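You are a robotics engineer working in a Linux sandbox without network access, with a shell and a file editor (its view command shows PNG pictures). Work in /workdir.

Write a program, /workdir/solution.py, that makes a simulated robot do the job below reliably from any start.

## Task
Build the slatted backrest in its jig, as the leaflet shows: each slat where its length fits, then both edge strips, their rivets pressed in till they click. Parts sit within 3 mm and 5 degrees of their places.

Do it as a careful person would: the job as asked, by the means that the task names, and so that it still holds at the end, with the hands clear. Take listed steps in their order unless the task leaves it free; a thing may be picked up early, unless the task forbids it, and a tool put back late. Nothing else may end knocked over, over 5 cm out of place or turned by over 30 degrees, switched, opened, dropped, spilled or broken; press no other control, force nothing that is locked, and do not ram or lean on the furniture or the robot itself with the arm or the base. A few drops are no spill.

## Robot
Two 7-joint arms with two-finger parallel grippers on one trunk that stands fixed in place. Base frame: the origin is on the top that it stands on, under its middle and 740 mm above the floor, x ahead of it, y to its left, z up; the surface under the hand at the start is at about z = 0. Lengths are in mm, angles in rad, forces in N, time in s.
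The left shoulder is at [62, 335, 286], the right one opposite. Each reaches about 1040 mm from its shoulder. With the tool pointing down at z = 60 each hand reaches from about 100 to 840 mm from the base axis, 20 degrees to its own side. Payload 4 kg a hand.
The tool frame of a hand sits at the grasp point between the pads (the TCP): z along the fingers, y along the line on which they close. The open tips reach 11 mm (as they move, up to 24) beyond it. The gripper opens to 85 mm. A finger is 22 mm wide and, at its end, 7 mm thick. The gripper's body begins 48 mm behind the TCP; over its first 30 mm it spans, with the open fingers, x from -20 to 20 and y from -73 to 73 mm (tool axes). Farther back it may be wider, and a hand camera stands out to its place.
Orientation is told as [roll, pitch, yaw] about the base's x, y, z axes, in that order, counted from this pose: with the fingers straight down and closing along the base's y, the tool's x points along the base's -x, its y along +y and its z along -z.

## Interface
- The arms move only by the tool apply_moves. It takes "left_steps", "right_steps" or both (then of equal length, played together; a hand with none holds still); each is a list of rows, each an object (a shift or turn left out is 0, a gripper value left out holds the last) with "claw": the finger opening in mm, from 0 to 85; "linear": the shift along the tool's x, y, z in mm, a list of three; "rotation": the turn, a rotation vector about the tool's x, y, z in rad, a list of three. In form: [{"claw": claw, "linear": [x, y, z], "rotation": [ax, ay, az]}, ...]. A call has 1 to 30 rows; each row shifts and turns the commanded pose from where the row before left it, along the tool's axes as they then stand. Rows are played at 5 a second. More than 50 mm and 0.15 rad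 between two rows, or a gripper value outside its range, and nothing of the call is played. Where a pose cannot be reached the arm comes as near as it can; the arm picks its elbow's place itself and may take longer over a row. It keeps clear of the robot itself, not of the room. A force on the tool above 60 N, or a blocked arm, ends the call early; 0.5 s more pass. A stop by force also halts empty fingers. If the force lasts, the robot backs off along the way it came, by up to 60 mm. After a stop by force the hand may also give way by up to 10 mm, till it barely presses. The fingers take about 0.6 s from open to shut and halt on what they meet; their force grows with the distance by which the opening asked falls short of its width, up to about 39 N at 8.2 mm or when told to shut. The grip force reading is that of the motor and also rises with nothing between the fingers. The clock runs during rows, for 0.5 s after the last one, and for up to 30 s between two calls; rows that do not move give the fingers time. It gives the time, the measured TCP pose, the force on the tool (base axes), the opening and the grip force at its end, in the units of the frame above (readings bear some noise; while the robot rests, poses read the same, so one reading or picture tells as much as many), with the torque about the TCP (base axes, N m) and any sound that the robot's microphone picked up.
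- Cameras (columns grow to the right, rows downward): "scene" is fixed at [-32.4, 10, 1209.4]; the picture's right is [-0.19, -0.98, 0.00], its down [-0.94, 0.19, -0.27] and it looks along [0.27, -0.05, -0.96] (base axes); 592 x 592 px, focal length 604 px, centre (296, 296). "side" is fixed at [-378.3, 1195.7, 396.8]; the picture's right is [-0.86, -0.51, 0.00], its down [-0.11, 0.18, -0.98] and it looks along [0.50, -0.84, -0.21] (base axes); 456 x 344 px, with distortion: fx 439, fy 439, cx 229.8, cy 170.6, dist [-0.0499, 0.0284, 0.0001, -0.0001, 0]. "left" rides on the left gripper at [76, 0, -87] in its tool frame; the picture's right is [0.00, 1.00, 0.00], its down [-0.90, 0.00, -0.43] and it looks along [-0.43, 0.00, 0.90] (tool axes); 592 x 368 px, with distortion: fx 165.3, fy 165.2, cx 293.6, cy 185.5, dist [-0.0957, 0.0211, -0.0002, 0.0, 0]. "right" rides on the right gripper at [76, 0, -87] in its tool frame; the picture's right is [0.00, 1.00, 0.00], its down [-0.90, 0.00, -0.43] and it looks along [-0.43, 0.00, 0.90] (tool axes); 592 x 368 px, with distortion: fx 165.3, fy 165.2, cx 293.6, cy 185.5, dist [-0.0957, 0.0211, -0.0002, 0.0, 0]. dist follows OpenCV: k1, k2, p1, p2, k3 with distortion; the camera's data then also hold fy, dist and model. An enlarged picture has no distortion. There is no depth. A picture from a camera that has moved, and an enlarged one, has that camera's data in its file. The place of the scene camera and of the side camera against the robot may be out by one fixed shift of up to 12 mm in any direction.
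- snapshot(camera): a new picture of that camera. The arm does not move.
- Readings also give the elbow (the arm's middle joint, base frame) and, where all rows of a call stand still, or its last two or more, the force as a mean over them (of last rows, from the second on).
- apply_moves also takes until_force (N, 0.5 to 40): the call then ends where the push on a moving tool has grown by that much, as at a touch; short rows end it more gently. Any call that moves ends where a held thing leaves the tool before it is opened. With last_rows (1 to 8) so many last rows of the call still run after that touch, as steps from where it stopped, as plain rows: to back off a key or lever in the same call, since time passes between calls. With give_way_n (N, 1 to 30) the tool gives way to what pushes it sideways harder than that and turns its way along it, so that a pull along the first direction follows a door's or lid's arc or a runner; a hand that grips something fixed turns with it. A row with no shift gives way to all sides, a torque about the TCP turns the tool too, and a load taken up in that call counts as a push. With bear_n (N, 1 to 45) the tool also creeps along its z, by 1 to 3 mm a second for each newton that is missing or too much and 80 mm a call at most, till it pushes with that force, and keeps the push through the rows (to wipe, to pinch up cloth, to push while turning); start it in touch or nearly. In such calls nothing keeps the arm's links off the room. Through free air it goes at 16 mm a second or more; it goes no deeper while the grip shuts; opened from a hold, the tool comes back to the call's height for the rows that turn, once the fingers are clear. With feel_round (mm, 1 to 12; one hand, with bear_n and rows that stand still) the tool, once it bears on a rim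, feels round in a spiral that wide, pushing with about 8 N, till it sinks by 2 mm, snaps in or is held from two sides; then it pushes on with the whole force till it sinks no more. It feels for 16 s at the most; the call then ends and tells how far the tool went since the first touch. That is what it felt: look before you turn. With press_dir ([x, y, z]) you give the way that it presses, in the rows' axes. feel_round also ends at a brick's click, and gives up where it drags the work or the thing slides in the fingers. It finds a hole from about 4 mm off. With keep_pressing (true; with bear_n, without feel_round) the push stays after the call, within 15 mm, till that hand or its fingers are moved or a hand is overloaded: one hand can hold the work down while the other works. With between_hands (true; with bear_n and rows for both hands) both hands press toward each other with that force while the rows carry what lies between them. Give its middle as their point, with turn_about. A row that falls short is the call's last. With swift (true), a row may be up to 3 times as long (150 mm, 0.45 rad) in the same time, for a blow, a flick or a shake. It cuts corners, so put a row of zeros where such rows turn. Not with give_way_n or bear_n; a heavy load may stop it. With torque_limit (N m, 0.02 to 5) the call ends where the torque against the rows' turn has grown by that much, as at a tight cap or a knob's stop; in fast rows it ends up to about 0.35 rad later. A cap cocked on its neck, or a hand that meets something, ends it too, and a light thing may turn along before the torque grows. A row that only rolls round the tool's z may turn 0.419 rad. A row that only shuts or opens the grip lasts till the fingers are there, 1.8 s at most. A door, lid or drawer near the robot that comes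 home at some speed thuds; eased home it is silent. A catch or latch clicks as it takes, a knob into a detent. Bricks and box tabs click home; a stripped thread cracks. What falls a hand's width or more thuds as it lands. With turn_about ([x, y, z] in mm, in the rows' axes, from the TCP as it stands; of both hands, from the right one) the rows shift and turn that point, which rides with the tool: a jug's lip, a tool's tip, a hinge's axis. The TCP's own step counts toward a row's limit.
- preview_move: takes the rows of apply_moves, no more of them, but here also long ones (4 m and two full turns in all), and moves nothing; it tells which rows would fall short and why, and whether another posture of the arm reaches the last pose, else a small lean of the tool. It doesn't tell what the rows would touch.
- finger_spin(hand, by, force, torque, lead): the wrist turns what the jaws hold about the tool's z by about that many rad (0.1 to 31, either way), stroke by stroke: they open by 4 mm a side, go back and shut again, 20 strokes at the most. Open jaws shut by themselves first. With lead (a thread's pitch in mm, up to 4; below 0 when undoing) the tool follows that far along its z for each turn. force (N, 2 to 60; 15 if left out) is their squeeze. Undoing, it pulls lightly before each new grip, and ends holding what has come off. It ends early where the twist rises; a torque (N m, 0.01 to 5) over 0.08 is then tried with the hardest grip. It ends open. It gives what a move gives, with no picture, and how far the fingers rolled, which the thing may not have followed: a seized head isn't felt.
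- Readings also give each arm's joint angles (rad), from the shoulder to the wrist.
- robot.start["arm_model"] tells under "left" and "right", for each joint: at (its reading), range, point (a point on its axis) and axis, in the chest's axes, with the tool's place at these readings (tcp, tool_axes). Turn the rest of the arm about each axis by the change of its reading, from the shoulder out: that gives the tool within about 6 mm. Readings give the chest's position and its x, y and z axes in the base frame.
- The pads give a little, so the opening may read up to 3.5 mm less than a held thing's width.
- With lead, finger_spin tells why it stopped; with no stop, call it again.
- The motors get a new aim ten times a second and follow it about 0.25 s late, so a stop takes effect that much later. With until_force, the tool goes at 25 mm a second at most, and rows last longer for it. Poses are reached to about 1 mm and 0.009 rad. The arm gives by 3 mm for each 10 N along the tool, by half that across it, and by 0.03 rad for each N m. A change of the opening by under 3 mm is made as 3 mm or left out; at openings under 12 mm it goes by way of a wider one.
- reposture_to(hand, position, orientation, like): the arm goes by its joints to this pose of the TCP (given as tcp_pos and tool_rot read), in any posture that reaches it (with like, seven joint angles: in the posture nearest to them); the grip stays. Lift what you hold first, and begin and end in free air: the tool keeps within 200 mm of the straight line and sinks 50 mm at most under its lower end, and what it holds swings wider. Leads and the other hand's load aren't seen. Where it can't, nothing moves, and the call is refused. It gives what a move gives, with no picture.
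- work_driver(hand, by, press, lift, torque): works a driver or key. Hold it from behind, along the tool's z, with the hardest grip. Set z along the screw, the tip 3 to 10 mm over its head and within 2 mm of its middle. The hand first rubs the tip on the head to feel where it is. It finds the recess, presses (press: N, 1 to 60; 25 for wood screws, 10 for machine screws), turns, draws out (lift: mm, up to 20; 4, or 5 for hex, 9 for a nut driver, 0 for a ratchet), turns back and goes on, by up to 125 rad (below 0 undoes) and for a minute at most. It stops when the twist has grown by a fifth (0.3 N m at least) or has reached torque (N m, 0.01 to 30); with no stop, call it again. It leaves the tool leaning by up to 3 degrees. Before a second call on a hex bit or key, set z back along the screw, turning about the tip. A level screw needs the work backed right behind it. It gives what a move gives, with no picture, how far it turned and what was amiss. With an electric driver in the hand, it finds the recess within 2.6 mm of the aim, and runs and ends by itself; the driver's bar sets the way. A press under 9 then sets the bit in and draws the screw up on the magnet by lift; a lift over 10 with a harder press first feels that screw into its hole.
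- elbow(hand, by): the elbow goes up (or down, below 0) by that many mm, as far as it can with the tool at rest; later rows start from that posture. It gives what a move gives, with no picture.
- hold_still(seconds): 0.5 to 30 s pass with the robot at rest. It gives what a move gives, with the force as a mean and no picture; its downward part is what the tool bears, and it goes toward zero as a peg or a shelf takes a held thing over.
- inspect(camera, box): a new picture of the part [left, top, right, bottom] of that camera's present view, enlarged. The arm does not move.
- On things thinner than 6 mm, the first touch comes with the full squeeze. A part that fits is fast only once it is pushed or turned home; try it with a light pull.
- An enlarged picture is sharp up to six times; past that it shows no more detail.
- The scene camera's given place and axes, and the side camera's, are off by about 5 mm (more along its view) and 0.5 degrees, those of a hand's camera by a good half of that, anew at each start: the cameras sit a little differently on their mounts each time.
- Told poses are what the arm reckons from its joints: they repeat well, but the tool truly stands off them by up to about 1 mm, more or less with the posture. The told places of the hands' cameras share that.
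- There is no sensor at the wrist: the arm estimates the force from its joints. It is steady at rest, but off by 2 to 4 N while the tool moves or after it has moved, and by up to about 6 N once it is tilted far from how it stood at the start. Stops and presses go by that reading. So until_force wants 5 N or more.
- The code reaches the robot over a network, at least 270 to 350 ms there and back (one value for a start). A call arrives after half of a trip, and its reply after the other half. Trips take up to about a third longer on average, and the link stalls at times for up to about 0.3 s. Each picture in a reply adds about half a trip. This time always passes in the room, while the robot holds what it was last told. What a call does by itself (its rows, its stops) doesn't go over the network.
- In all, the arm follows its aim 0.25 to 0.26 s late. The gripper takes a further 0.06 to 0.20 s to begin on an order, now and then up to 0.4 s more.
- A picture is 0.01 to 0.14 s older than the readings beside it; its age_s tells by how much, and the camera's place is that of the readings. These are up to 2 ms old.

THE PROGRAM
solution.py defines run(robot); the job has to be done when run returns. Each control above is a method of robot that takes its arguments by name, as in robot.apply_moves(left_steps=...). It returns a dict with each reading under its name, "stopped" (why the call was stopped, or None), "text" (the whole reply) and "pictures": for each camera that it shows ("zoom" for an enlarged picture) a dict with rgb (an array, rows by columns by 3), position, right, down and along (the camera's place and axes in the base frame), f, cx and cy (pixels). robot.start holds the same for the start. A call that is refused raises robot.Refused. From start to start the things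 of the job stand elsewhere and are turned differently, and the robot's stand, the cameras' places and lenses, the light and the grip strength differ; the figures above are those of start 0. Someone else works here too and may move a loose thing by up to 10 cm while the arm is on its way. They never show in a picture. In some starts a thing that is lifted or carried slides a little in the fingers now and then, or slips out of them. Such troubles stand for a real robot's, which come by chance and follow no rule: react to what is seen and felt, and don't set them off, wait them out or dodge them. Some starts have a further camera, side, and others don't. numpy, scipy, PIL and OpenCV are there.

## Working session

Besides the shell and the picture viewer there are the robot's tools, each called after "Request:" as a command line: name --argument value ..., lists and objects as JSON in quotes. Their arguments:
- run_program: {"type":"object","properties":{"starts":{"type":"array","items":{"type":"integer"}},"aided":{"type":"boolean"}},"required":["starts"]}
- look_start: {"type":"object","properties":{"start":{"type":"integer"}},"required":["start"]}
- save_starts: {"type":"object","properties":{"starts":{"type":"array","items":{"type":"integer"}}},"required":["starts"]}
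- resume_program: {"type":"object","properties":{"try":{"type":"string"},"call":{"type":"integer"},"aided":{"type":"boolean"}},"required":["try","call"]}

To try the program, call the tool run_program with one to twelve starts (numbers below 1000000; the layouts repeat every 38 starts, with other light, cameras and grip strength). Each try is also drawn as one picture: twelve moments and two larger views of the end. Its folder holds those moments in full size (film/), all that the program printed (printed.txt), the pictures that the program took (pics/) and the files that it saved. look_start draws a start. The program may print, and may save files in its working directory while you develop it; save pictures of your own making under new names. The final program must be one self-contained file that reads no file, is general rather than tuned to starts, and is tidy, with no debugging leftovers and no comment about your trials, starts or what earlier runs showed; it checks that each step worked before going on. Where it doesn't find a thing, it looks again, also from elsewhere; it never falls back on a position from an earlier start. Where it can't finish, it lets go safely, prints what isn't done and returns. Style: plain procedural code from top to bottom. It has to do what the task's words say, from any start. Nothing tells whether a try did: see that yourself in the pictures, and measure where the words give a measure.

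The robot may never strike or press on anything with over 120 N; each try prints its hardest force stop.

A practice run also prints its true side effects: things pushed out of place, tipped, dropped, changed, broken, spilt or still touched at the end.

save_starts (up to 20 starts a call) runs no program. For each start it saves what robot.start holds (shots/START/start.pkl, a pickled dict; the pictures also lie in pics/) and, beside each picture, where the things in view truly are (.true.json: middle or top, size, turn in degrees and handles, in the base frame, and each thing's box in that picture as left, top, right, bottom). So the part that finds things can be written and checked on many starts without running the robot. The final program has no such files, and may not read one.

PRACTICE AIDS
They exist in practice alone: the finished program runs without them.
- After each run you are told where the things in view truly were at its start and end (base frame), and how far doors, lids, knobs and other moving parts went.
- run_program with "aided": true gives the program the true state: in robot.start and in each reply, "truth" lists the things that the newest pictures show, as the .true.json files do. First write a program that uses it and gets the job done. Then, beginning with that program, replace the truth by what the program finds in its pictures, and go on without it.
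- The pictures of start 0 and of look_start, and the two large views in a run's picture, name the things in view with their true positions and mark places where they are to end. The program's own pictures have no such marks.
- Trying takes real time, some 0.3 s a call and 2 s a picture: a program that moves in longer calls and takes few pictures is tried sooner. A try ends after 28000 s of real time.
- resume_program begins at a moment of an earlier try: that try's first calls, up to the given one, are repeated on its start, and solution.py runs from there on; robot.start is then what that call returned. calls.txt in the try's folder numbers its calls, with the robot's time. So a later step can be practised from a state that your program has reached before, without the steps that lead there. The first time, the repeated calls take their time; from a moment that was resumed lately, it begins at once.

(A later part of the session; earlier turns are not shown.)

```bash
cd /workdir && wc -l src/*.py && cat src/a_base.py src/b_motion.py
```

```text
  253 src/a_base.py
  310 src/b_motion.py
  223 src/c_vision.py
  377 src/d_find.py
  210 src/e_grips.py
  160 src/f_seats.py
  113 src/z_run.py
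 1646 total
"""Build the slatted backrest: seven slats, two edge strips and four push rivets.

The hand cameras find and measure everything by fitting the outlines of the known parts to the
pictures. Lengths are in mm and angles in rad; a pose is a 4 x 4 matrix in the base frame.
"""
import contextlib
import functools
import heapq
import itertools
from types import SimpleNamespace

import cv2
import numpy as np
from numpy.linalg import inv, norm
from scipy import ndimage
from scipy.spatial.transform import Rotation

HANDS = ("right", "left")
UP = np.array([0.0, 0.0, 1.0])

# The parts. The frame's x points to its TOP end, and its z counts from the face under the strips.
SLAT_LENGTHS = 229.25 + 9.55 * np.arange(7)
SLAT_WIDTH, SLAT_PAD, SLAT_THICK, SLAT_HEIGHT = 20.0, 19.0, 7.5, 27.0
STRIP_LENGTH, STRIP_WIDTH, STRIP_THICK, STRIP_HOLE = 246.2, 24.0, 8.0, 112.6
HEAD_RADIUS, HEAD_THICK, DOME, SHANK_RADIUS, SHANK = 7.45, 6.0, 2.4, 2.9, 16.0
FRAME_END, FRAME_SIDE, FRAME_TAPER, FRAME_HEIGHT, FRAME_RIM = 130.1, 142.15, 0.17, 24.2, 3.35
POCKET_PITCH, POCKET_DEPTH, POCKET_PLAY = 28.0, 7.5, 0.55
HOLES = np.array([[111, -106.1, 0], [-111, -143.9, 0], [111, 106.1, 0], [-111, 143.9, 0]])

# The arms. SIGNS turns joint readings into turns about z, y, z, y, z, y, z from the shoulder out.
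SHOULDER = {"right": np.array([60.0, -330.0, 285.7]), "left": np.array([60.0, 330.0, 285.7])}
SIGNS = {"right": np.array([1, 1, -1, 1, -1, 1, -1]), "left": np.array([-1, 1, 1, 1, 1, 1, 1])}
UPPER_ARM, FOREARM, WRIST, LINK_RADIUS = 420.8, 314.4, 309.4, 62
JOINT_LOW = np.array([-2.2, -2.0, -2.9, 0.45, -2.9, -1.9, -2.85])
JOINT_HIGH = np.array([2.2, 2.0, 2.9, 2.49, 2.9, 1.9, 2.85])
CAMERA_AT = np.array([76.0, 0.0, -87.0])
FLIP = np.diag([-1.0, 1.0, -1.0, 1.0])  # The tool's axes at told angles of zero.

# The height map. What is not seen to be table counts as TALL, and what lies beyond the table as a WALL.
MAP_ORIGIN, MAP_SIZE = np.array([-300, -1200]), (1300, 2300)
TABLE, TALL, WALL = -1.0, 280.0, 3000.0
POSTS = [((0, 0), 58), ((60, -330), 50), ((60, 330), 50)]  # The robot's trunk and the feet of its arms.

# All that is known during a run; run() fills it.
job = SimpleNamespace()


class Setback(Exception):
    """A step did not work; the part in question is to be looked for and tried again."""


# ---------------------------------------------------------------------------------------- poses

def pose(at=(0, 0, 0), heading=0.0, pitch=0.0, roll=0.0):
    result = np.eye(4)
    result[:3, :3] = Rotation.from_euler("ZYX", [heading, pitch, roll]).as_matrix()
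    result[:3, 3] = at
    return result


def tool_pose(at, heading, lean=0.0, roll=0.0):
    """Fingers down with the camera on the side of heading; a positive lean raises the camera."""
    return pose(at, heading, -lean, np.pi + roll)


def nudge(change):
    """The pose made of a shift and a rotation vector."""
    result = np.eye(4)
    result[:3, :3] = cv2.Rodrigues(np.array(change[3:6], float))[0]
    result[:3, 3] = change[:3]
    return result


def moved(base, shift):
    result = base.copy()
    result[:3, 3] += shift
    return result


def apply(base, points):
    return np.asarray(points, float) @ base[:3, :3].T + base[:3, 3]


def heading_of(vector):
    return np.arctan2(vector[1], vector[0])


def towards(heading):
    return np.array([np.cos(heading), np.sin(heading), 0.0])


def wrap(angle):
    return (angle + np.pi) % (2 * np.pi) - np.pi


def unit(vectors):
    return vectors / np.maximum(norm(vectors, axis=-1, keepdims=True), 1e-9)


# --------------------------------------------------------------------------------------- shapes
# A shape has convex pieces (its volume) and edge samples. A sample holds a point, the edge's
# direction and the normals of the two faces that meet there. It is seen where just one of the
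# faces looks at the camera; the lip of a dark hollow is seen wherever its first face does.

def edge(start, end, first, second, step, lip=False):
    start, end = np.asarray(start, float), np.asarray(end, float)
    count = max(1, round(norm(end - start) / step))
    points = start + (np.arange(count)[:, None] + 0.5) / count * (end - start)
    return np.c_[points, np.tile(np.r_[unit(end - start), first, second, lip], (count, 1))]


def ring(radius, count):
    angles = np.arange(count) * 2 * np.pi / count
    return radius * np.c_[np.cos(angles), np.sin(angles), np.zeros(count)]


def hole_lip(centre, radius, face):
    points = centre + ring(radius, 20)
    return [edge(a, b, face, unit(centre - (a + b) / 2), 9, True)
            for a, b in zip(points, np.roll(points, -1, 0))]


def prism_edges(outline, depth, step):
    """Edges of an outline, listed anticlockwise about depth, that is swept along depth."""
    axis = unit(depth)
    ends = np.roll(outline, -1, 0)
    sides = unit(np.cross(ends - outline, axis))
    edges = []
    for a, b, side, before in zip(outline, ends, sides, np.roll(sides, 1, 0)):
        edges += [edge(a, b, -axis, side, step), edge(a + depth, b + depth, axis, side, step),
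                  edge(a, a + depth, side, before, step / 2)]
    return edges


def box(xs, ys, zs):
    return np.array(list(itertools.product(xs, ys, zs)), float)


def make_shape(colour, pieces, edges, **sizes):
    return SimpleNamespace(colour=colour, pieces=pieces, points=np.vstack(pieces), edges=np.vstack(edges), **sizes)


def slat_top(length, x):
    """Height of a slat's upper face above its feet."""
    rise = np.maximum(1 - (x / (length / 2 - SLAT_PAD)) ** 2, 0)
    return SLAT_THICK + (SLAT_HEIGHT - SLAT_THICK) * rise


def slat_shape(length):
    """A slat along x, arch up, with its origin between its feet."""
    xs = np.r_[-length / 2, np.linspace(-1, 1, 13) * (length / 2 - SLAT_PAD), length / 2]
    top = np.c_[xs, np.full(len(xs), -SLAT_WIDTH / 2), slat_top(length, xs)]
    bottom = top - SLAT_THICK * UP
    across = np.array([0, SLAT_WIDTH, 0])
    corners = np.stack([top, bottom, top + across, bottom + across], 1)
    sections = [np.linspace(first, second, 4) for first, second in zip(corners, corners[1:])]
    pieces = [np.vstack(section[k:k + 2]) for section in sections for k in range(3)]
    edges = prism_edges(np.vstack([top, bottom[::-1]]), across, 3)
    return make_shape("slat", pieces, edges, length=length, width=SLAT_WIDTH, height=SLAT_HEIGHT)


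def strip_shape():
    """A strip along x with its origin in the middle of its lower face."""
    corner = ring(5.0, 12)
    outline = np.array([corner[(3 * i + k) % 12] + [sx * (STRIP_LENGTH / 2 - 5), sy * (STRIP_WIDTH / 2 - 5), 0]
                        for i, (sx, sy) in enumerate(((1, 1), (-1, 1), (-1, -1), (1, -1))) for k in range(4)])
    edges = prism_edges(outline, STRIP_THICK * UP, 3)
    for x in (-STRIP_HOLE, STRIP_HOLE):
        edges += hole_lip(np.array([x, 0, STRIP_THICK]), 3.45, UP)
    xs = np.linspace(-0.5, 0.5, 34) * STRIP_LENGTH
    pieces = [box(pair, (-STRIP_WIDTH / 2, STRIP_WIDTH / 2), (0, STRIP_THICK)) for pair in zip(xs, xs[1:])]
    return make_shape("strip", pieces, edges, length=STRIP_LENGTH, width=STRIP_WIDTH, height=STRIP_THICK)


def rivet_shape():
    """A rivet with its origin in the middle of its head and its shank along x."""
    under, tip = HEAD_THICK / 2, HEAD_THICK / 2 + SHANK
    head = [(-under - DOME, 0.01), (-under - 0.8 * DOME, 3.3), (-under - 0.35 * DOME, 6), (-under, HEAD_RADIUS),
            (under, HEAD_RADIUS)]
    shank = [(under, SHANK_RADIUS), (tip - 2, SHANK_RADIUS), (tip, 1.8), (tip, 0.01)]
    circle = np.roll(ring(1.0, 36), 1, 1)
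    grid = np.array([radius * circle + [x, 0, 0] for x, radius in head + shank])
    ahead = np.roll(grid, -1, 1)
    faces = unit(np.cross((ahead - grid)[1:] + (ahead - grid)[:-1], grid[1:] - grid[:-1]))
    edges = []
    for i, k in itertools.product(range(len(faces)), range(36)):
        edges.append(edge(grid[i, k], grid[i + 1, k], faces[i, k], faces[i, k - 1], 1.0))
        if i not in (0, len(head)):
            edges.append(edge(grid[i, k], ahead[i, k], faces[i, k], faces[i - 1, k], 1.0))
    pieces = [grid[:len(head), ::3].reshape(-1, 3), grid[len(head):, ::6].reshape(-1, 3)]
    return make_shape("dark", pieces, edges, length=tip + under + DOME, width=2 * HEAD_RADIUS)


def frame_outline(inset, z):
    end, side = FRAME_END - inset, FRAME_SIDE - inset
    return np.array([[sx * end, sy * (side - FRAME_TAPER * sx * end), z]
                     for sx, sy in ((1, 1), (-1, 1), (-1, -1), (1, -1))])


def frame_shape():
    """The frame's rim, holes and pockets; the pieces also cover the jig and the rivet holder."""
    outer, rim, face, inner = (frame_outline(*a) for a in ((0, FRAME_RIM), (3, FRAME_RIM), (0, 0), (26, 0)))
    pieces, edges, rails = [], [], []
    for i in range(4):
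        side = unit(np.cross(outer[i] - outer[i - 1], UP))
        edges.append(edge(outer[i - 1], outer[i], UP, side, 2))
        edges += hole_lip(HOLES[i], 3.33, UP)
        pieces += [np.vstack([a[[i - 1, i]], b[[i - 1, i]]]) for a, b in ((outer, rim), (face, inner))]
        rails.append(np.vstack([outline[[i - 1, i]] * [1, 1, 0] + z * UP for outline in (outer, frame_outline(34, 0))
                                for z in (FRAME_RIM, 9 - FRAME_HEIGHT)]))
        pieces.append(box(outer[i, 0] + np.sign(outer[i, 0]) * np.array([-43, 13]),
                          outer[i, 1] + np.sign(outer[i, 1]) * np.array([-43, 13 + 6 * (outer[i, 0] > 0)]), [-5]))
    for slot, sy in itertools.product(range(7), (1, -1)):
        x, y = POCKET_PITCH * (3 - slot), sy * (SLAT_LENGTHS[slot] / 2 + POCKET_PLAY)
        half = SLAT_WIDTH / 2 + POCKET_PLAY
        edges.append(edge([x - 8, y, 0], [x + 8, y, 0], UP, [0, -sy, 0], 3, True))
        edges += [edge([x + sx * half, y - 2 * sy, 0], [x + sx * half, y - 13 * sy, 0], UP, [-sx, 0, 0], 3, True)
                  for sx in (1, -1)]
    pieces += [box((-148.5, 148.5), (-184, 184), [9 - FRAME_HEIGHT]), box((-125, 65), (-238, -212), [12 - FRAME_HEIGHT])]
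    return make_shape("grey", pieces, edges, rails=rails)


def tip_reach(opening):
    """How far the finger tips stand beyond the TCP."""
    return float(np.interp(opening, [0, 20, 40, 60, 85], [24.4, 24.3, 22.6, 19.2, 11.2]))


def gripper_pieces(opening):
    """Pads, fingers, linkages and palm in the tool frame."""
    y, z = opening / 2, tip_reach(opening)
    sections = [(11, [(y, z), (y + 6.5, z), (y + 6.5, z - 38), (y, z - 38)]),
                (8, [(y + 6, z - 7), (y + 14, z - 8), (y + 14, z - 45), (y + 6, z - 45)]),
                (19.5, [(y, z - 39), (y + 15, z - 36), (24, -88), (6, -88)]),
                (13, [(y + 8, z - 36), (y + 27, z - 42), (y / 4 + 64, z / 2 - 80), (58, -92), (15, -92)])]
    pieces = [np.array([[sx * half, sy * b, c] for sx in (1, -1) for b, c in section])
              for half, section in sections for sy in (1, -1)]
    return pieces + [np.vstack([box((-19, 19), (-15, 15), [-53.5]), box((-30, 30), (-42, 42), [-90])])]


def pad_shape(opening):
    """The camera's side of the two light pads in the tool frame."""
    y, z = opening / 2, tip_reach(opening) - 3.3
    edges = []
    for sy in (1, -1):
        outside = sy * (y + 6.5)
        edges += [edge([11, outside, z - 2], [11, outside, z - 32], [1, 0, 0], [0, sy, 0], 1, True),
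                  edge([11, sy * (y + 2), z - 33.95], [11, sy * (y + 6), z - 33.95], [1, 0, 0], -UP, 0.3, True),
                  edge([11, sy * (y + 2), z], [11, sy * (y + 6), z], [1, 0, 0], UP, 0.3)]
    return make_shape("dark", gripper_pieces(opening), edges)


SLATS = [slat_shape(length) for length in SLAT_LENGTHS]
STRIP, RIVET, FRAME = strip_shape(), rivet_shape(), frame_shape()
# ------------------------------------------------------------------------------ the arms' geometry

def posture(hand, tool):
    """Joint turns that reach a tool pose with the elbow straight up, or None."""
    wrist = tool[:3, 3] - WRIST * tool[:3, 2] - SHOULDER[hand]
    cosine = (wrist @ wrist - UPPER_ARM ** 2 - FOREARM ** 2) / (2 * UPPER_ARM * FOREARM)
    if abs(cosine) >= 1:
        return None
    bend, azimuth = np.arccos(cosine), heading_of(wrist)
    lift = np.arctan2(norm(wrist[:2]), wrist[2]) - np.arctan2(FOREARM * np.sin(bend), UPPER_ARM + FOREARM * cosine)
    turn = pose(heading=azimuth, pitch=lift + bend)[:3, :3].T @ tool[:3, :3] * [-1, -1, 1]
    twist, flex, spin = heading_of(turn[:, 2]), np.arccos(np.clip(turn[2, 2], -1, 1)), np.arctan2(turn[2, 1], -turn[2, 0])
    if abs(twist) > np.pi / 2:
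        twist, flex, spin = wrap(twist + np.pi), -flex, wrap(spin + np.pi)
    joints = np.array([azimuth, lift, 0, bend, twist, flex, spin])
    return joints if (JOINT_LOW < joints).all() and (joints < JOINT_HIGH).all() else None


def strain(joints):
    """How awkward a posture is: a straight or fully bent wrist, a folded or stretched elbow."""
    return (4 * max(0, 0.3 - abs(joints[5])) + 3 * max(0, abs(joints[5]) - 1.6) + 3 * max(0, joints[3] - 2.35)
            + 3 * max(0, 0.9 - joints[3]) + 2 * max(0, abs(joints[6]) - 2.5))


def arm_places(hand, joints):
    """For rows of joint turns: points along the arm's links, the TCPs and the tool's axes."""
    upper = Rotation.from_euler("ZY", joints[:, :2])
    fore = upper * Rotation.from_euler("ZY", joints[:, 2:4])
    last = fore * Rotation.from_euler("ZYZ", joints[:, 4:])
    elbow = SHOULDER[hand] + upper.apply(UPPER_ARM * UP)
    wrist = elbow + fore.apply(FOREARM * UP)
    tcp = wrist + last.apply(WRIST * UP)
    links = np.concatenate([np.linspace(a, b, 6, axis=1) for a, b in (
        (SHOULDER[hand], elbow), (elbow, wrist), (wrist, wrist + 0.45 * (tcp - wrist)))], 1)
    return links, tcp, last.as_matrix() * [-1, -1, 1]


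def point_cloud(pieces, step):
    return np.vstack([np.linspace(a, b, int(norm(b - a) / step) + 2)
                      for piece in pieces for a, b in itertools.combinations(piece, 2)])


@functools.lru_cache(maxsize=None)
def hand_cloud(opening, step):
    """Points on the hand in the tool frame; step is their spacing on the fingers."""
    gripper = gripper_pieces(opening)
    body = [box((63, 98), (-18, 18), (-115, -80)), box((-55, -29), (-20, 20), (-122, -84)),
            box((0, 82), (-46, 46), (-168, -138))]
    rings = [ring(radius, 24) + z * UP for radius, z in ((39, -90), (39, -115), (47, -140), (47, -180))]
    return np.vstack([point_cloud(gripper[:4], step), point_cloud(gripper[4:] + body, 4 * step), *rings])


# ---------------------------------------------------------------------------------- the height map

def cells(points):
    places = np.round(points[..., :2] - MAP_ORIGIN).astype(int)
    return np.clip(places[..., 1], 0, MAP_SIZE[1] - 1), np.clip(places[..., 0], 0, MAP_SIZE[0] - 1)


def part_heights(margin, skip=None):
    """The height of the jig and the parts on each square millimetre, all widened by margin."""
    bodies = [(thing.shape, thing.pose) for thing in job.loose + job.placed if thing is not skip]
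    if job.frame is not None:
        bodies.append((FRAME, job.frame))
    heights = np.full(MAP_SIZE[::-1], TABLE, np.float32)
    for piece in sorted((apply(where, piece) for shape, where in bodies for piece in shape.pieces),
                        key=lambda piece: piece[:, 2].max()):
        fill(heights, piece[:, :2] - MAP_ORIGIN, float(piece[:, 2].max()))
    return cv2.dilate(heights, disc(margin))


def height_map(margin, skip=None):
    return np.maximum(part_heights(margin, skip), job.room)


def headroom(points, heights):
    """How far the lowest of the points stays above the map."""
    return (points[..., 2] - heights[cells(points)]).min()


def links_clear(hand, links):
    """Whether the arm's links keep off tall things and off the other arm."""
    other = other_hand(hand)
    theirs, tcp, _ = arm_places(other, job.arm[other].joints[None])
    gap = norm(links.reshape(-1, 1, 3) - np.vstack([theirs[0], tcp]), axis=2).min()
    return gap > 170 and headroom(links[:, 3:] - LINK_RADIUS * UP, job.room_for_links) > 0


def other_hand(hand):
    return HANDS[1 - HANDS.index(hand)]


def moving_cloud(hand, opening, load):
    cloud = hand_cloud(round(opening), 8)
    return cloud if load is None else np.vstack([cloud, apply(load.pose, load.shape.points)])


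def travel_map():
    """Heights to stay above in free moves; low things that went unseen are cleared as well."""
    return np.maximum(height_map(8), 30) + 6


def hover_over(hand, tool, cloud, heights):
    """The lowest pose straight above a tool pose from which the arm can travel, or None."""
    rise = max(0.0, 3 - headroom(apply(tool, cloud), heights))
    hover = moved(tool, rise * UP)
    joints = posture(hand, hover)
    if rise > 110 or joints is None or headroom(arm_places(hand, joints[None])[0][:, 3:] - LINK_RADIUS * UP,
                                                job.room_for_links) <= 0:
        return None
    return hover


# ------------------------------------------------------------------------------------------ motion

def note(reply):
    """Keep a reply's readings."""
    for hand in HANDS:
        if hand + "_tcp_pos" in reply:
            arm = job.arm[hand]
            arm.tool = pose(reply[hand + "_tcp_pos"], *reply[hand + "_tool_rot"][::-1]) @ FLIP
            arm.joints = SIGNS[hand] * reply[hand + "_joint angles"]
            arm.opening, arm.squeeze = reply[hand + "_gripper_width"], reply[hand + "_grasp_force"]
            arm.force = np.array(reply[hand + "_contact_force"])
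    job.clicks += any(line.startswith("heard") and ("snap" in line or "click" in line)
                      for line in reply["text"].splitlines())
    return reply


def check_load(hand, reply):
    """Raise a setback if the part in the hand has slipped out."""
    arm = job.arm[hand]
    if arm.load is not None and ("left the tool" in (reply["stopped"] or "") or arm.squeeze < 8
                                 or arm.opening < 0.4 * arm.load.width):
        job.missed_at, job.attempt, arm.load = (arm.tool @ arm.load.pose)[:3, 3], None, None
        raise Setback("the part slipped out of the fingers")


def slide(hand, target, step=15.0, rest=0, **options):
    """Move the tool straight to a pose. Gives the last reply; its "stopped" tells of a touch."""
    arm = job.arm[hand]
    start = arm.aim
    change = inv(start) @ target
    turn = Rotation.from_matrix(change[:3, :3]).as_rotvec()
    count = int(max(1, np.ceil(norm(change[:3, 3]) / step), np.ceil(norm(turn) / 0.1)))
    rows = [{"linear": (change[:3, 3] @ nudge(np.r_[0, 0, 0, turn * i / count])[:3, :3] / count).tolist(),
             "rotation": (turn / count).tolist()} for i in range(count)] + [{}] * rest
    arm.aim = target
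    for first in range(0, len(rows), 30):
        reply = note(job.robot.apply_moves(**{hand + "_steps": rows[first:first + 30]}, **options))
        if reply["stopped"]:
            line = target[:3, 3] - start[:3, 3]
            share = np.clip((arm.tool[:3, 3] - start[:3, 3]) @ line / max(line @ line, 1e-6), 0, 1)
            arm.aim = start @ nudge(share * np.r_[change[:3, 3], turn])
            break
    if norm(arm.aim[:3, 3] - arm.tool[:3, 3]) > 25:
        arm.aim = arm.tool
    check_load(hand, reply)
    return reply


def rise(hand, height, step=15.0):
    return slide(hand, moved(job.arm[hand].aim, height * UP), step)


def steer(hand, tool):
    """Move the tool a short way to a pose, and take up as much as can be of the arm's dead band."""
    arm = job.arm[hand]
    slide(hand, tool, 8)
    for tolerance in (0.3, 0.35, 0.4, 0.5, 0.6):
        shift = apply(tool, 35 * UP) - apply(arm.tool, 35 * UP)
        turn = Rotation.from_matrix(arm.tool[:3, :3].T @ tool[:3, :3]).as_rotvec()
        turn[abs(turn) < 0.005] = 0
        if norm(shift[:2]) < tolerance and not turn.any():
            break
        slide(hand, moved(arm.aim, 0.6 * shift) @ nudge(np.r_[0, 0, 0, 0.5 * turn]))


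def lower(hand, depth):
    """Go down by some way, but stop at whatever is met; tells whether there was something."""
    return bool(slide(hand, moved(job.arm[hand].aim, -depth * UP), 5, until_force=10)["stopped"])


def touch(hand, depth):
    """Go down slowly, by some way at the most; tells whether something was touched."""
    return bool(slide(hand, moved(job.arm[hand].aim, -depth * UP), 1.2, until_force=6)["stopped"])


def set_fingers(hand, opening):
    if abs(job.arm[hand].opening - opening) > 1:
        note(job.robot.apply_moves(**{hand + "_steps": [{"claw": float(opening)}]}))


def swing_is_clear(hand, first, second, cloud, heights):
    """Whether the even turn of all joints from one posture to another touches nothing."""
    joints = np.linspace(first, second, int(abs(second - first).sum() / 0.04) + 3)
    links, tcp, axes = arm_places(hand, joints)
    line = np.linspace(tcp[0], tcp[-1], len(tcp))
    if norm(tcp - line, axis=1).max() > 170 or tcp[:, 2].min() < line[:, 2].min() - 35:
        return False
    points = cloud @ axes.transpose(0, 2, 1) + tcp[:, None]
    spare = (points[..., 2] - heights[cells(points)]).min(1)
    return spare.min() >= min(0, spare[0] - 1, spare[-1] - 1) and links_clear(hand, links[1:])


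def waypoints(hand, start, goal):
    """Tool poses by way of which the arm may get from one pose to another."""
    ends = [job.arm[hand].joints, posture(hand, goal)]
    poses = [moved(end, height * UP) for end in (start, goal) for height in (10, 25, 45, 80, 150, 260)]
    azimuths = [ends[0][0], ends[1][0], (ends[0][0] + ends[1][0]) / 2, 0.0]
    spins = [ends[0][6], ends[1][6], -np.pi / 2, 0.0, np.pi / 2]
    for azimuth, spin, radius, z in itertools.product(azimuths, spins, (265, 340, 420), (90, 130, 220, 340)):
        at = SHOULDER[hand] * [1, 1, 0] + radius * towards(azimuth) + z * UP
        poses.append(tool_pose(at, azimuth - spin))
    return poses


def plan(hand, goal, barred):
    """The tool poses of a free route to a goal, found by a best-first search, or None."""
    arm = job.arm[hand]
    cloud, heights = moving_cloud(hand, arm.opening, arm.load), travel_map()
    stops = [(arm.tool, arm.joints), (goal, posture(hand, goal))]
    for tool in waypoints(hand, arm.tool, goal):
        joints = posture(hand, tool)
        if joints is not None and headroom(apply(tool, cloud), heights) > 0:
            stops.append((tool, joints))
    joints = np.array([stop[1] for stop in stops])
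    costs = abs(joints[:, None] - joints).max(2) + 0.2 * abs(joints[:, None] - joints).sum(2) + 0.3
    if arm.load is not None:
        costs += np.array([max(0, stop[0][2, 3] - goal[2, 3]) / 80 for stop in stops])  # Parts are carried low.
    queue, reached = [(0.0, 0.0, [0])], set()
    for _ in range(6000):
        if not queue:
            break
        _, cost, route = heapq.heappop(queue)
        here = route[-1]
        if here in reached:
            continue
        if here and (len(route) == 2 and any(abs(joints[here] - refused).max() < 0.01 for refused in barred)
                     or not swing_is_clear(hand, joints[route[-2]], joints[here], cloud, heights)):
            continue
        if here == 1:
            return [stops[i] for i in route[1:]]
        reached.add(here)
        for step in set(range(len(stops))) - reached:
            total = cost + costs[here, step]
            heapq.heappush(queue, (total + (step != 1) * costs[step, 1], total, route + [step]))
    return None


def lift_clear(hand):
    """Raise the hand till it and its load are above all that lies below them."""
    arm = job.arm[hand]
    need = 3 - headroom(apply(arm.aim, moving_cloud(hand, arm.opening, arm.load)), travel_map())
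    if 2 < need < 120:
        rise(hand, need)


def travel(hand, goal):
    """Take the hand to a pose in free air by a route that touches nothing."""
    arm = job.arm[hand]
    lift_clear(hand)
    make_room(other_hand(hand), hand, goal)
    barred = []
    while len(barred) < 6:
        route = plan(hand, goal, barred)
        if route is None:
            break
        for tool, joints in route:
            try:
                reply = note(job.robot.reposture_to(
                    hand=hand, position=tool[:3, 3].tolist(), like=(SIGNS[hand] * joints).tolist(),
                    orientation=Rotation.from_matrix((tool @ FLIP)[:3, :3]).as_euler("xyz").tolist()))
            except job.robot.Refused:
                barred.append(joints)
                break
            arm.aim = arm.tool if reply["stopped"] else tool
            check_load(hand, reply)
            if reply["stopped"]:
                raise Setback("the arm was stopped on its way")
        else:
            return
    raise Setback("no free route")


def make_room(hand, worker, goal):
    """Swing an idle arm outward if it stands near the way of the other one."""
    way = np.linspace(job.arm[worker].joints, posture(worker, goal), 5)
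    links, tcp, _ = arm_places(worker, way)
    busy = np.vstack([links.reshape(-1, 3), tcp])

    def distance(joints):
        links, tcp, _ = arm_places(hand, joints[None])
        return norm(np.vstack([links[0], tcp])[:, None] - busy, axis=2).min()

    if job.parking or distance(job.arm[hand].joints) > 330:
        return
    cloud, heights = moving_cloud(hand, job.arm[hand].opening, None), travel_map()
    options = []
    for azimuth in np.radians(np.arange(0, 91, 15)) * np.sign(SHOULDER[hand][1]):
        tool = tool_pose(SHOULDER[hand] * [1, 1, 0] + 265 * towards(azimuth) + 340 * UP, azimuth)
        if hover_over(hand, tool, cloud, heights) is not None:
            options.append((min(distance(posture(hand, tool)), 450) - 10 * abs(azimuth), tool))
    gap, tool = max(options, key=lambda option: option[0], default=(0, None))
    if gap > distance(job.arm[hand].joints) + 20:
        job.parking = True
        try:
            travel(hand, tool)
        finally:
            job.parking = False
```

```bash
cd /workdir && cat src/c_vision.py
```

```text
# ------------------------------------------------------------------------------------- pictures

def told_pose(shot):
    told = pose(shot["position"])
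    told[:3, :3] = Rotation.from_matrix(np.c_[shot["right"], shot["down"], shot["along"]]).as_matrix()
    return told


def view_of(picture):
    """The pose that takes base coordinates to camera coordinates."""
    return inv(picture.told @ job.mount[picture.hand])


def pixels(picture, points):
    """Picture places of points in camera coordinates."""
    return picture.centre + picture.f * points[..., :2] / np.maximum(points[..., 2:], 1.0)


def project(picture, points):
    return pixels(picture, apply(view_of(picture), points))


def ground_points(picture, places, z):
    """Where the rays through picture places come down to the height z."""
    camera = inv(view_of(picture))
    rays = np.c_[(np.atleast_2d(places) - picture.centre) / picture.f, np.ones(np.size(places) // 2)] @ camera[:3, :3].T
    return camera[:3, 3] + rays * ((z - camera[2, 3]) / np.minimum(rays[:, 2], -0.05))[:, None]


def sample(image, places, smooth=True):
    """Image values at an array of picture places; 0 outside the image."""
    grid = np.clip(places, -9999, 9999).astype(np.float32)
    return cv2.remap(image, grid[..., 0], grid[..., 1], cv2.INTER_LINEAR if smooth else cv2.INTER_NEAREST)


def fill(mask, corners, value=1):
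    hull = cv2.convexHull(np.round(8 * np.clip(corners, -9999, 9999)).astype(np.int32))
    return cv2.fillConvexPoly(mask, hull, value, shift=3)


def silhouette(picture, pieces, where, grow=0):
    mask = np.zeros(picture.rgb.shape[:2], np.uint8)
    view = view_of(picture) @ where
    for piece in pieces:
        points = apply(view, piece)
        if points[:, 2].min() > 1:
            fill(mask, pixels(picture, points))
    return cv2.dilate(mask, disc(grow))


def disc(radius):
    size = 2 * int(round(radius)) + 1
    return cv2.getStructuringElement(cv2.MORPH_ELLIPSE, (size, size))


def tones(rgb):
    """Per pixel: lack of green, warmth and brightness, as logarithms."""
    red, green, blue = np.moveaxis(np.log(cv2.GaussianBlur(rgb, (0, 0), 1.0) + 2), -1, 0)
    return np.dstack([red + blue - 2 * green, red - blue, green])


def table_tone(rgb):
    """The commonest greenish tone of a wide picture."""
    values = tones(rgb).reshape(-1, 3)
    values = values[(values[:, 2] > 3.7) & (values[:, 2] < 5.45)]
    values = values[values[:, 0] < np.percentile(values[:, 0], 15) + 0.1]
    return np.median(values, 0)


def colour_maps(rgb, table):
    """How much each pixel looks like the table, wood, a strip, any grey, a slat or a dark part (0 to 1)."""
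    grey, warm, light = np.moveaxis(tones(rgb) - table.astype(np.float32), -1, 0)

    def above(values, level, width):
        return np.clip(0.5 + (values - level) / width, 0, 1)

    strip, wood = above(-warm, 0.40, 0.2), above(warm, 0.38, 0.2)
    neutral = above(grey, 0.17, 0.12) * (1 - strip) * (1 - wood)
    backdrop = ((neutral < 0.3) & (light > -1.0)).astype(np.float32)
    level = cv2.blur(light * backdrop, (121, 121)) / (cv2.blur(backdrop, (121, 121)) + 0.02)
    bright = above(light - level, -0.28, 0.2)
    dark = np.maximum(neutral * (1 - bright), above(level - light, 1.0, 0.3))
    bare = above(-abs(grey), -0.13, 0.06) * above(-abs(warm), -0.22, 0.1)
    return {"table": bare * (1 - dark), "wood": wood * (1 - dark), "strip": strip * (1 - dark),
            "grey": neutral, "slat": neutral * bright, "dark": dark}


def develop(hand, shot, tool, opening):
    """Turn a picture of the robot's into one with camera pose, colour maps and the mask of what is in view."""
    picture = SimpleNamespace(hand=hand, rgb=np.asarray(shot["rgb"], np.float32), told=told_pose(shot), tool=tool,
                              f=shot["f"], centre=np.array([shot["cx"], shot["cy"]]) - 0.5, opening=opening)
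    if hand not in job.table_tone:
        job.table_tone[hand] = table_tone(picture.rgb)
    picture.colours = colour_maps(picture.rgb, job.table_tone[hand])
    margin = picture.f * (0.004 if hand in job.calibrated else 0.05)
    picture.open = 1 - silhouette(picture, gripper_pieces(opening), tool, margin + 1)
    picture.open[:4] = picture.open[-4:] = picture.open[:, :4] = picture.open[:, -4:] = 0
    return picture


# ------------------------------------------------------------------------------ fitting outlines

def visible_edges(picture, shape, view, mask):
    """The shape's edge samples that can be seen: points, picture places, outward normals, lip flags."""
    edges = shape.edges
    rays = inv(view)[:3, 3] - edges[:, :3]
    first, second = (edges[:, 6:9] * rays).sum(1) > 0, (edges[:, 9:12] * rays).sum(1) > 0
    lip = edges[:, 12] > 0
    edges = edges[np.where(lip, first, first & ~second if shape is FRAME else first != second)]
    points = apply(view, edges[:, :3])
    places = pixels(picture, points)
    along = pixels(picture, apply(view, edges[:, :3] + 0.1 * edges[:, 3:6])) - places
    normals = unit(along[:, ::-1] * [1, -1])
    outward = np.where(edges[:, 12:] > 0, edges[:, 9:12], edges[:, 6:9] + edges[:, 9:12])
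    outward = pixels(picture, apply(view, edges[:, :3] + 0.1 * outward)) - places
    normals *= np.where((normals * outward).sum(1) < 0, -1, 1)[:, None]
    keep = points[:, 2] > 20
    if keep.any():
        keep &= sample(mask, places[None], False)[0] > 0
        if shape.colour in ("slat", "strip") or shape is RIVET:
            own = silhouette(picture, shape.pieces, inv(view_of(picture)) @ view)
            keep &= (sample(own, (places + 2.0 * normals)[None], False)[0] == 0) | (edges[:, 12] > 0)
    return edges[keep, :3], places[keep], normals[keep], edges[keep, 12] > 0


def find_edges(picture, colour, places, normals, lip, reach):
    """How far along its normal each edge lies from its expected place, and whether it is a clear one."""
    steps = np.arange(-np.ceil(reach) - 4, np.ceil(reach) + 4.1, 0.5)
    lines = places[:, None] + steps[None, :, None] * normals[:, None]
    along = (normals[:, ::-1] * [1, -1])[:, None]
    profile = sum(sample(picture.rgb, lines + k * along) for k in (-1, 0, 1)) / 3
    slope = 2 * ndimage.gaussian_filter1d(profile, 1.6, axis=1, order=1)
    strength = np.where(lip[:, None], -slope.sum(2) / np.sqrt(3), norm(slope, axis=2))
    member = sample(picture.colours[colour], lines)
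    leaving = np.where(lip[:, None], 1, np.clip(np.roll(member, 5, 1) - np.roll(member, -5, 1), 0, 1))
    if colour == "dark":
        leaving = np.maximum(leaving, 0.5 * (slope.sum(2) > 0))
    peak = (strength >= np.roll(strength, 1, 1)) & (strength > np.roll(strength, -1, 1)) & (abs(steps) <= reach)
    height, width = picture.open.shape
    peak &= ((lines > 2) & (lines < [width - 3, height - 3])).all(2)
    score = peak * np.sqrt(np.maximum(strength, 0)) * (0.15 + leaving) * np.exp(-0.5 * (steps / reach) ** 2)
    rows, best = np.arange(len(places)), np.clip(score.argmax(1), 1, len(steps) - 2)
    before, top, after = (strength[rows, best + k] for k in (-1, 0, 1))
    offsets = steps[best] + 0.25 * np.clip((before - after) / np.minimum(before - 2 * top + after, -1e-6), -1, 1)
    clear = (score[rows, best] > 0) & (top > 2.0)
    return offsets, clear * (0.25 + 0.75 * leaving[rows, best])


def fit_outlines(sights, spread, reaches, changes=0.0):
    """Find the small changes that lay outlines on their pictures.

    A sight is (picture, shape, mask, view), where view(changes) takes the shape to the camera.
    spread is each change's expected size, and reaches the search width of each round in mm.
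    Gives the changes, the outline's visible points and whether each of them lies on an edge.
    """
    spread = np.asarray(spread, float)
    changes = changes + np.zeros(len(spread))
    for reach_mm in reaches:
        matrix, pull = np.diag(spread ** -2.0), -changes / spread ** 2
        seen, hits = [np.zeros((0, 3))], [np.zeros(0, bool)]
        for picture, shape, mask, view in sights:
            points, places, normals, lip = visible_edges(picture, shape, view(changes), mask)
            if len(points) < 5:
                continue
            scale = picture.f / np.median(apply(view(changes), points)[:, 2])
            reach = max(2.0, reach_mm * scale)
            offsets, trust = find_edges(picture, shape.colour, places, normals, lip, reach)
            if shape is FRAME and reach_mm > 1.3:
                trust[lip] = 0  # Shadows in the pockets look like their lips, so the rim comes first.
            slopes = np.array([((pixels(picture, apply(view(changes + step), points)) - places) * normals).sum(1)
                               for step in np.diag(spread * 1e-3)]).T / (spread * 1e-3)
            weights = trust / (1 + (offsets / (0.35 * reach)) ** 2) ** 2 / max(1.0, 0.4 * reach) ** 2
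            matrix += slopes.T @ (slopes * weights[:, None])
            pull += slopes.T @ (weights * offsets)
            seen.append(points)
            hits.append((trust > 0.4) & (abs(offsets) < max(1.2, 0.5 * scale)))
        changes += np.linalg.solve(matrix, pull)
    return changes, np.vstack(seen), np.concatenate(hits)


def locate(pictures, shape, guess, spread, reach, hidden_by=()):
    """Refine a shape's pose. spread: shifts and turns about its own axes and, for a slat, its stretch.

    A picture from a second place may be a little off against the first.
    The result's share is the part of the outline that lies on edges; ends is the same for a bar's ends.
    """
    def view(picture):
        apart = norm(picture.told[:3, 3] - pictures[0].told[:3, 3]) > 5
        return lambda changes: (view_of(picture) @ moved(guess, apart * changes[7:]) @ nudge(changes)
                                @ np.diag([1 + changes[6], 1, 1, 1]))

    sights = [(picture, shape, uncovered(picture, hidden_by), view(picture)) for picture in pictures]
    reaches = [*np.geomspace(reach, 0.6, 3 + int(2 * np.log(reach / 0.6))), 0.6]
    changes, points, hits = fit_outlines(sights, (*spread, 1e-6)[:7] + (0.3, 0.3, 0.3), reaches)
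    at_ends = abs(points[:, 0]) > shape.points[:, 0].max() - 0.5
    return SimpleNamespace(shape=shape, pose=guess @ nudge(changes), stretch=1 + changes[6],
                           share=hits.sum() / max(len(hits), 20),
                           ends=1.0 if shape is RIVET else hits[at_ends].sum() / max(at_ends.sum(), 5))


def uncovered(picture, things):
    """The mask of the pixels that show neither the hand nor one of the things."""
    mask = picture.open
    for thing in things:
        mask = mask & (1 - silhouette(picture, thing.shape.pieces, thing.pose, 1 + picture.f / 150))
    return mask


def photograph(hand, points=None, margin=6):
    """An enlarged picture of some points of the room, or the whole view without distortion."""
    arm, lens = job.arm[hand], job.robot.start["pictures"][hand]
    size = np.array(lens["rgb"].shape[1::-1], float)
    low, high = np.zeros(2), size
    if points is not None:
        rays = apply(inv(arm.tool @ job.camera[hand] @ job.mount[hand]), np.atleast_2d(points))
        rays = np.clip(rays[:, :2] / np.maximum(rays[:, 2:], 1), -2, 2)
        square = (rays ** 2).sum(1, keepdims=True)
        places = lens["f"] * rays * (1 + lens["dist"][0] * square + lens["dist"][1] * square ** 2) + [lens["cx"], lens["cy"]]
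        half = size / 2 * np.clip(((np.ptp(places, axis=0) + 2 * margin) / size).max(), 1 / 6, 1)
        centre = np.clip((places.min(0) + places.max(0)) / 2, half, size - half)
        low, high = centre - half, centre + half
    reply = note(job.robot.inspect(camera=hand, box=np.r_[low, high].tolist()))
    return develop(hand, reply["pictures"]["zoom"], arm.tool, arm.opening)
```

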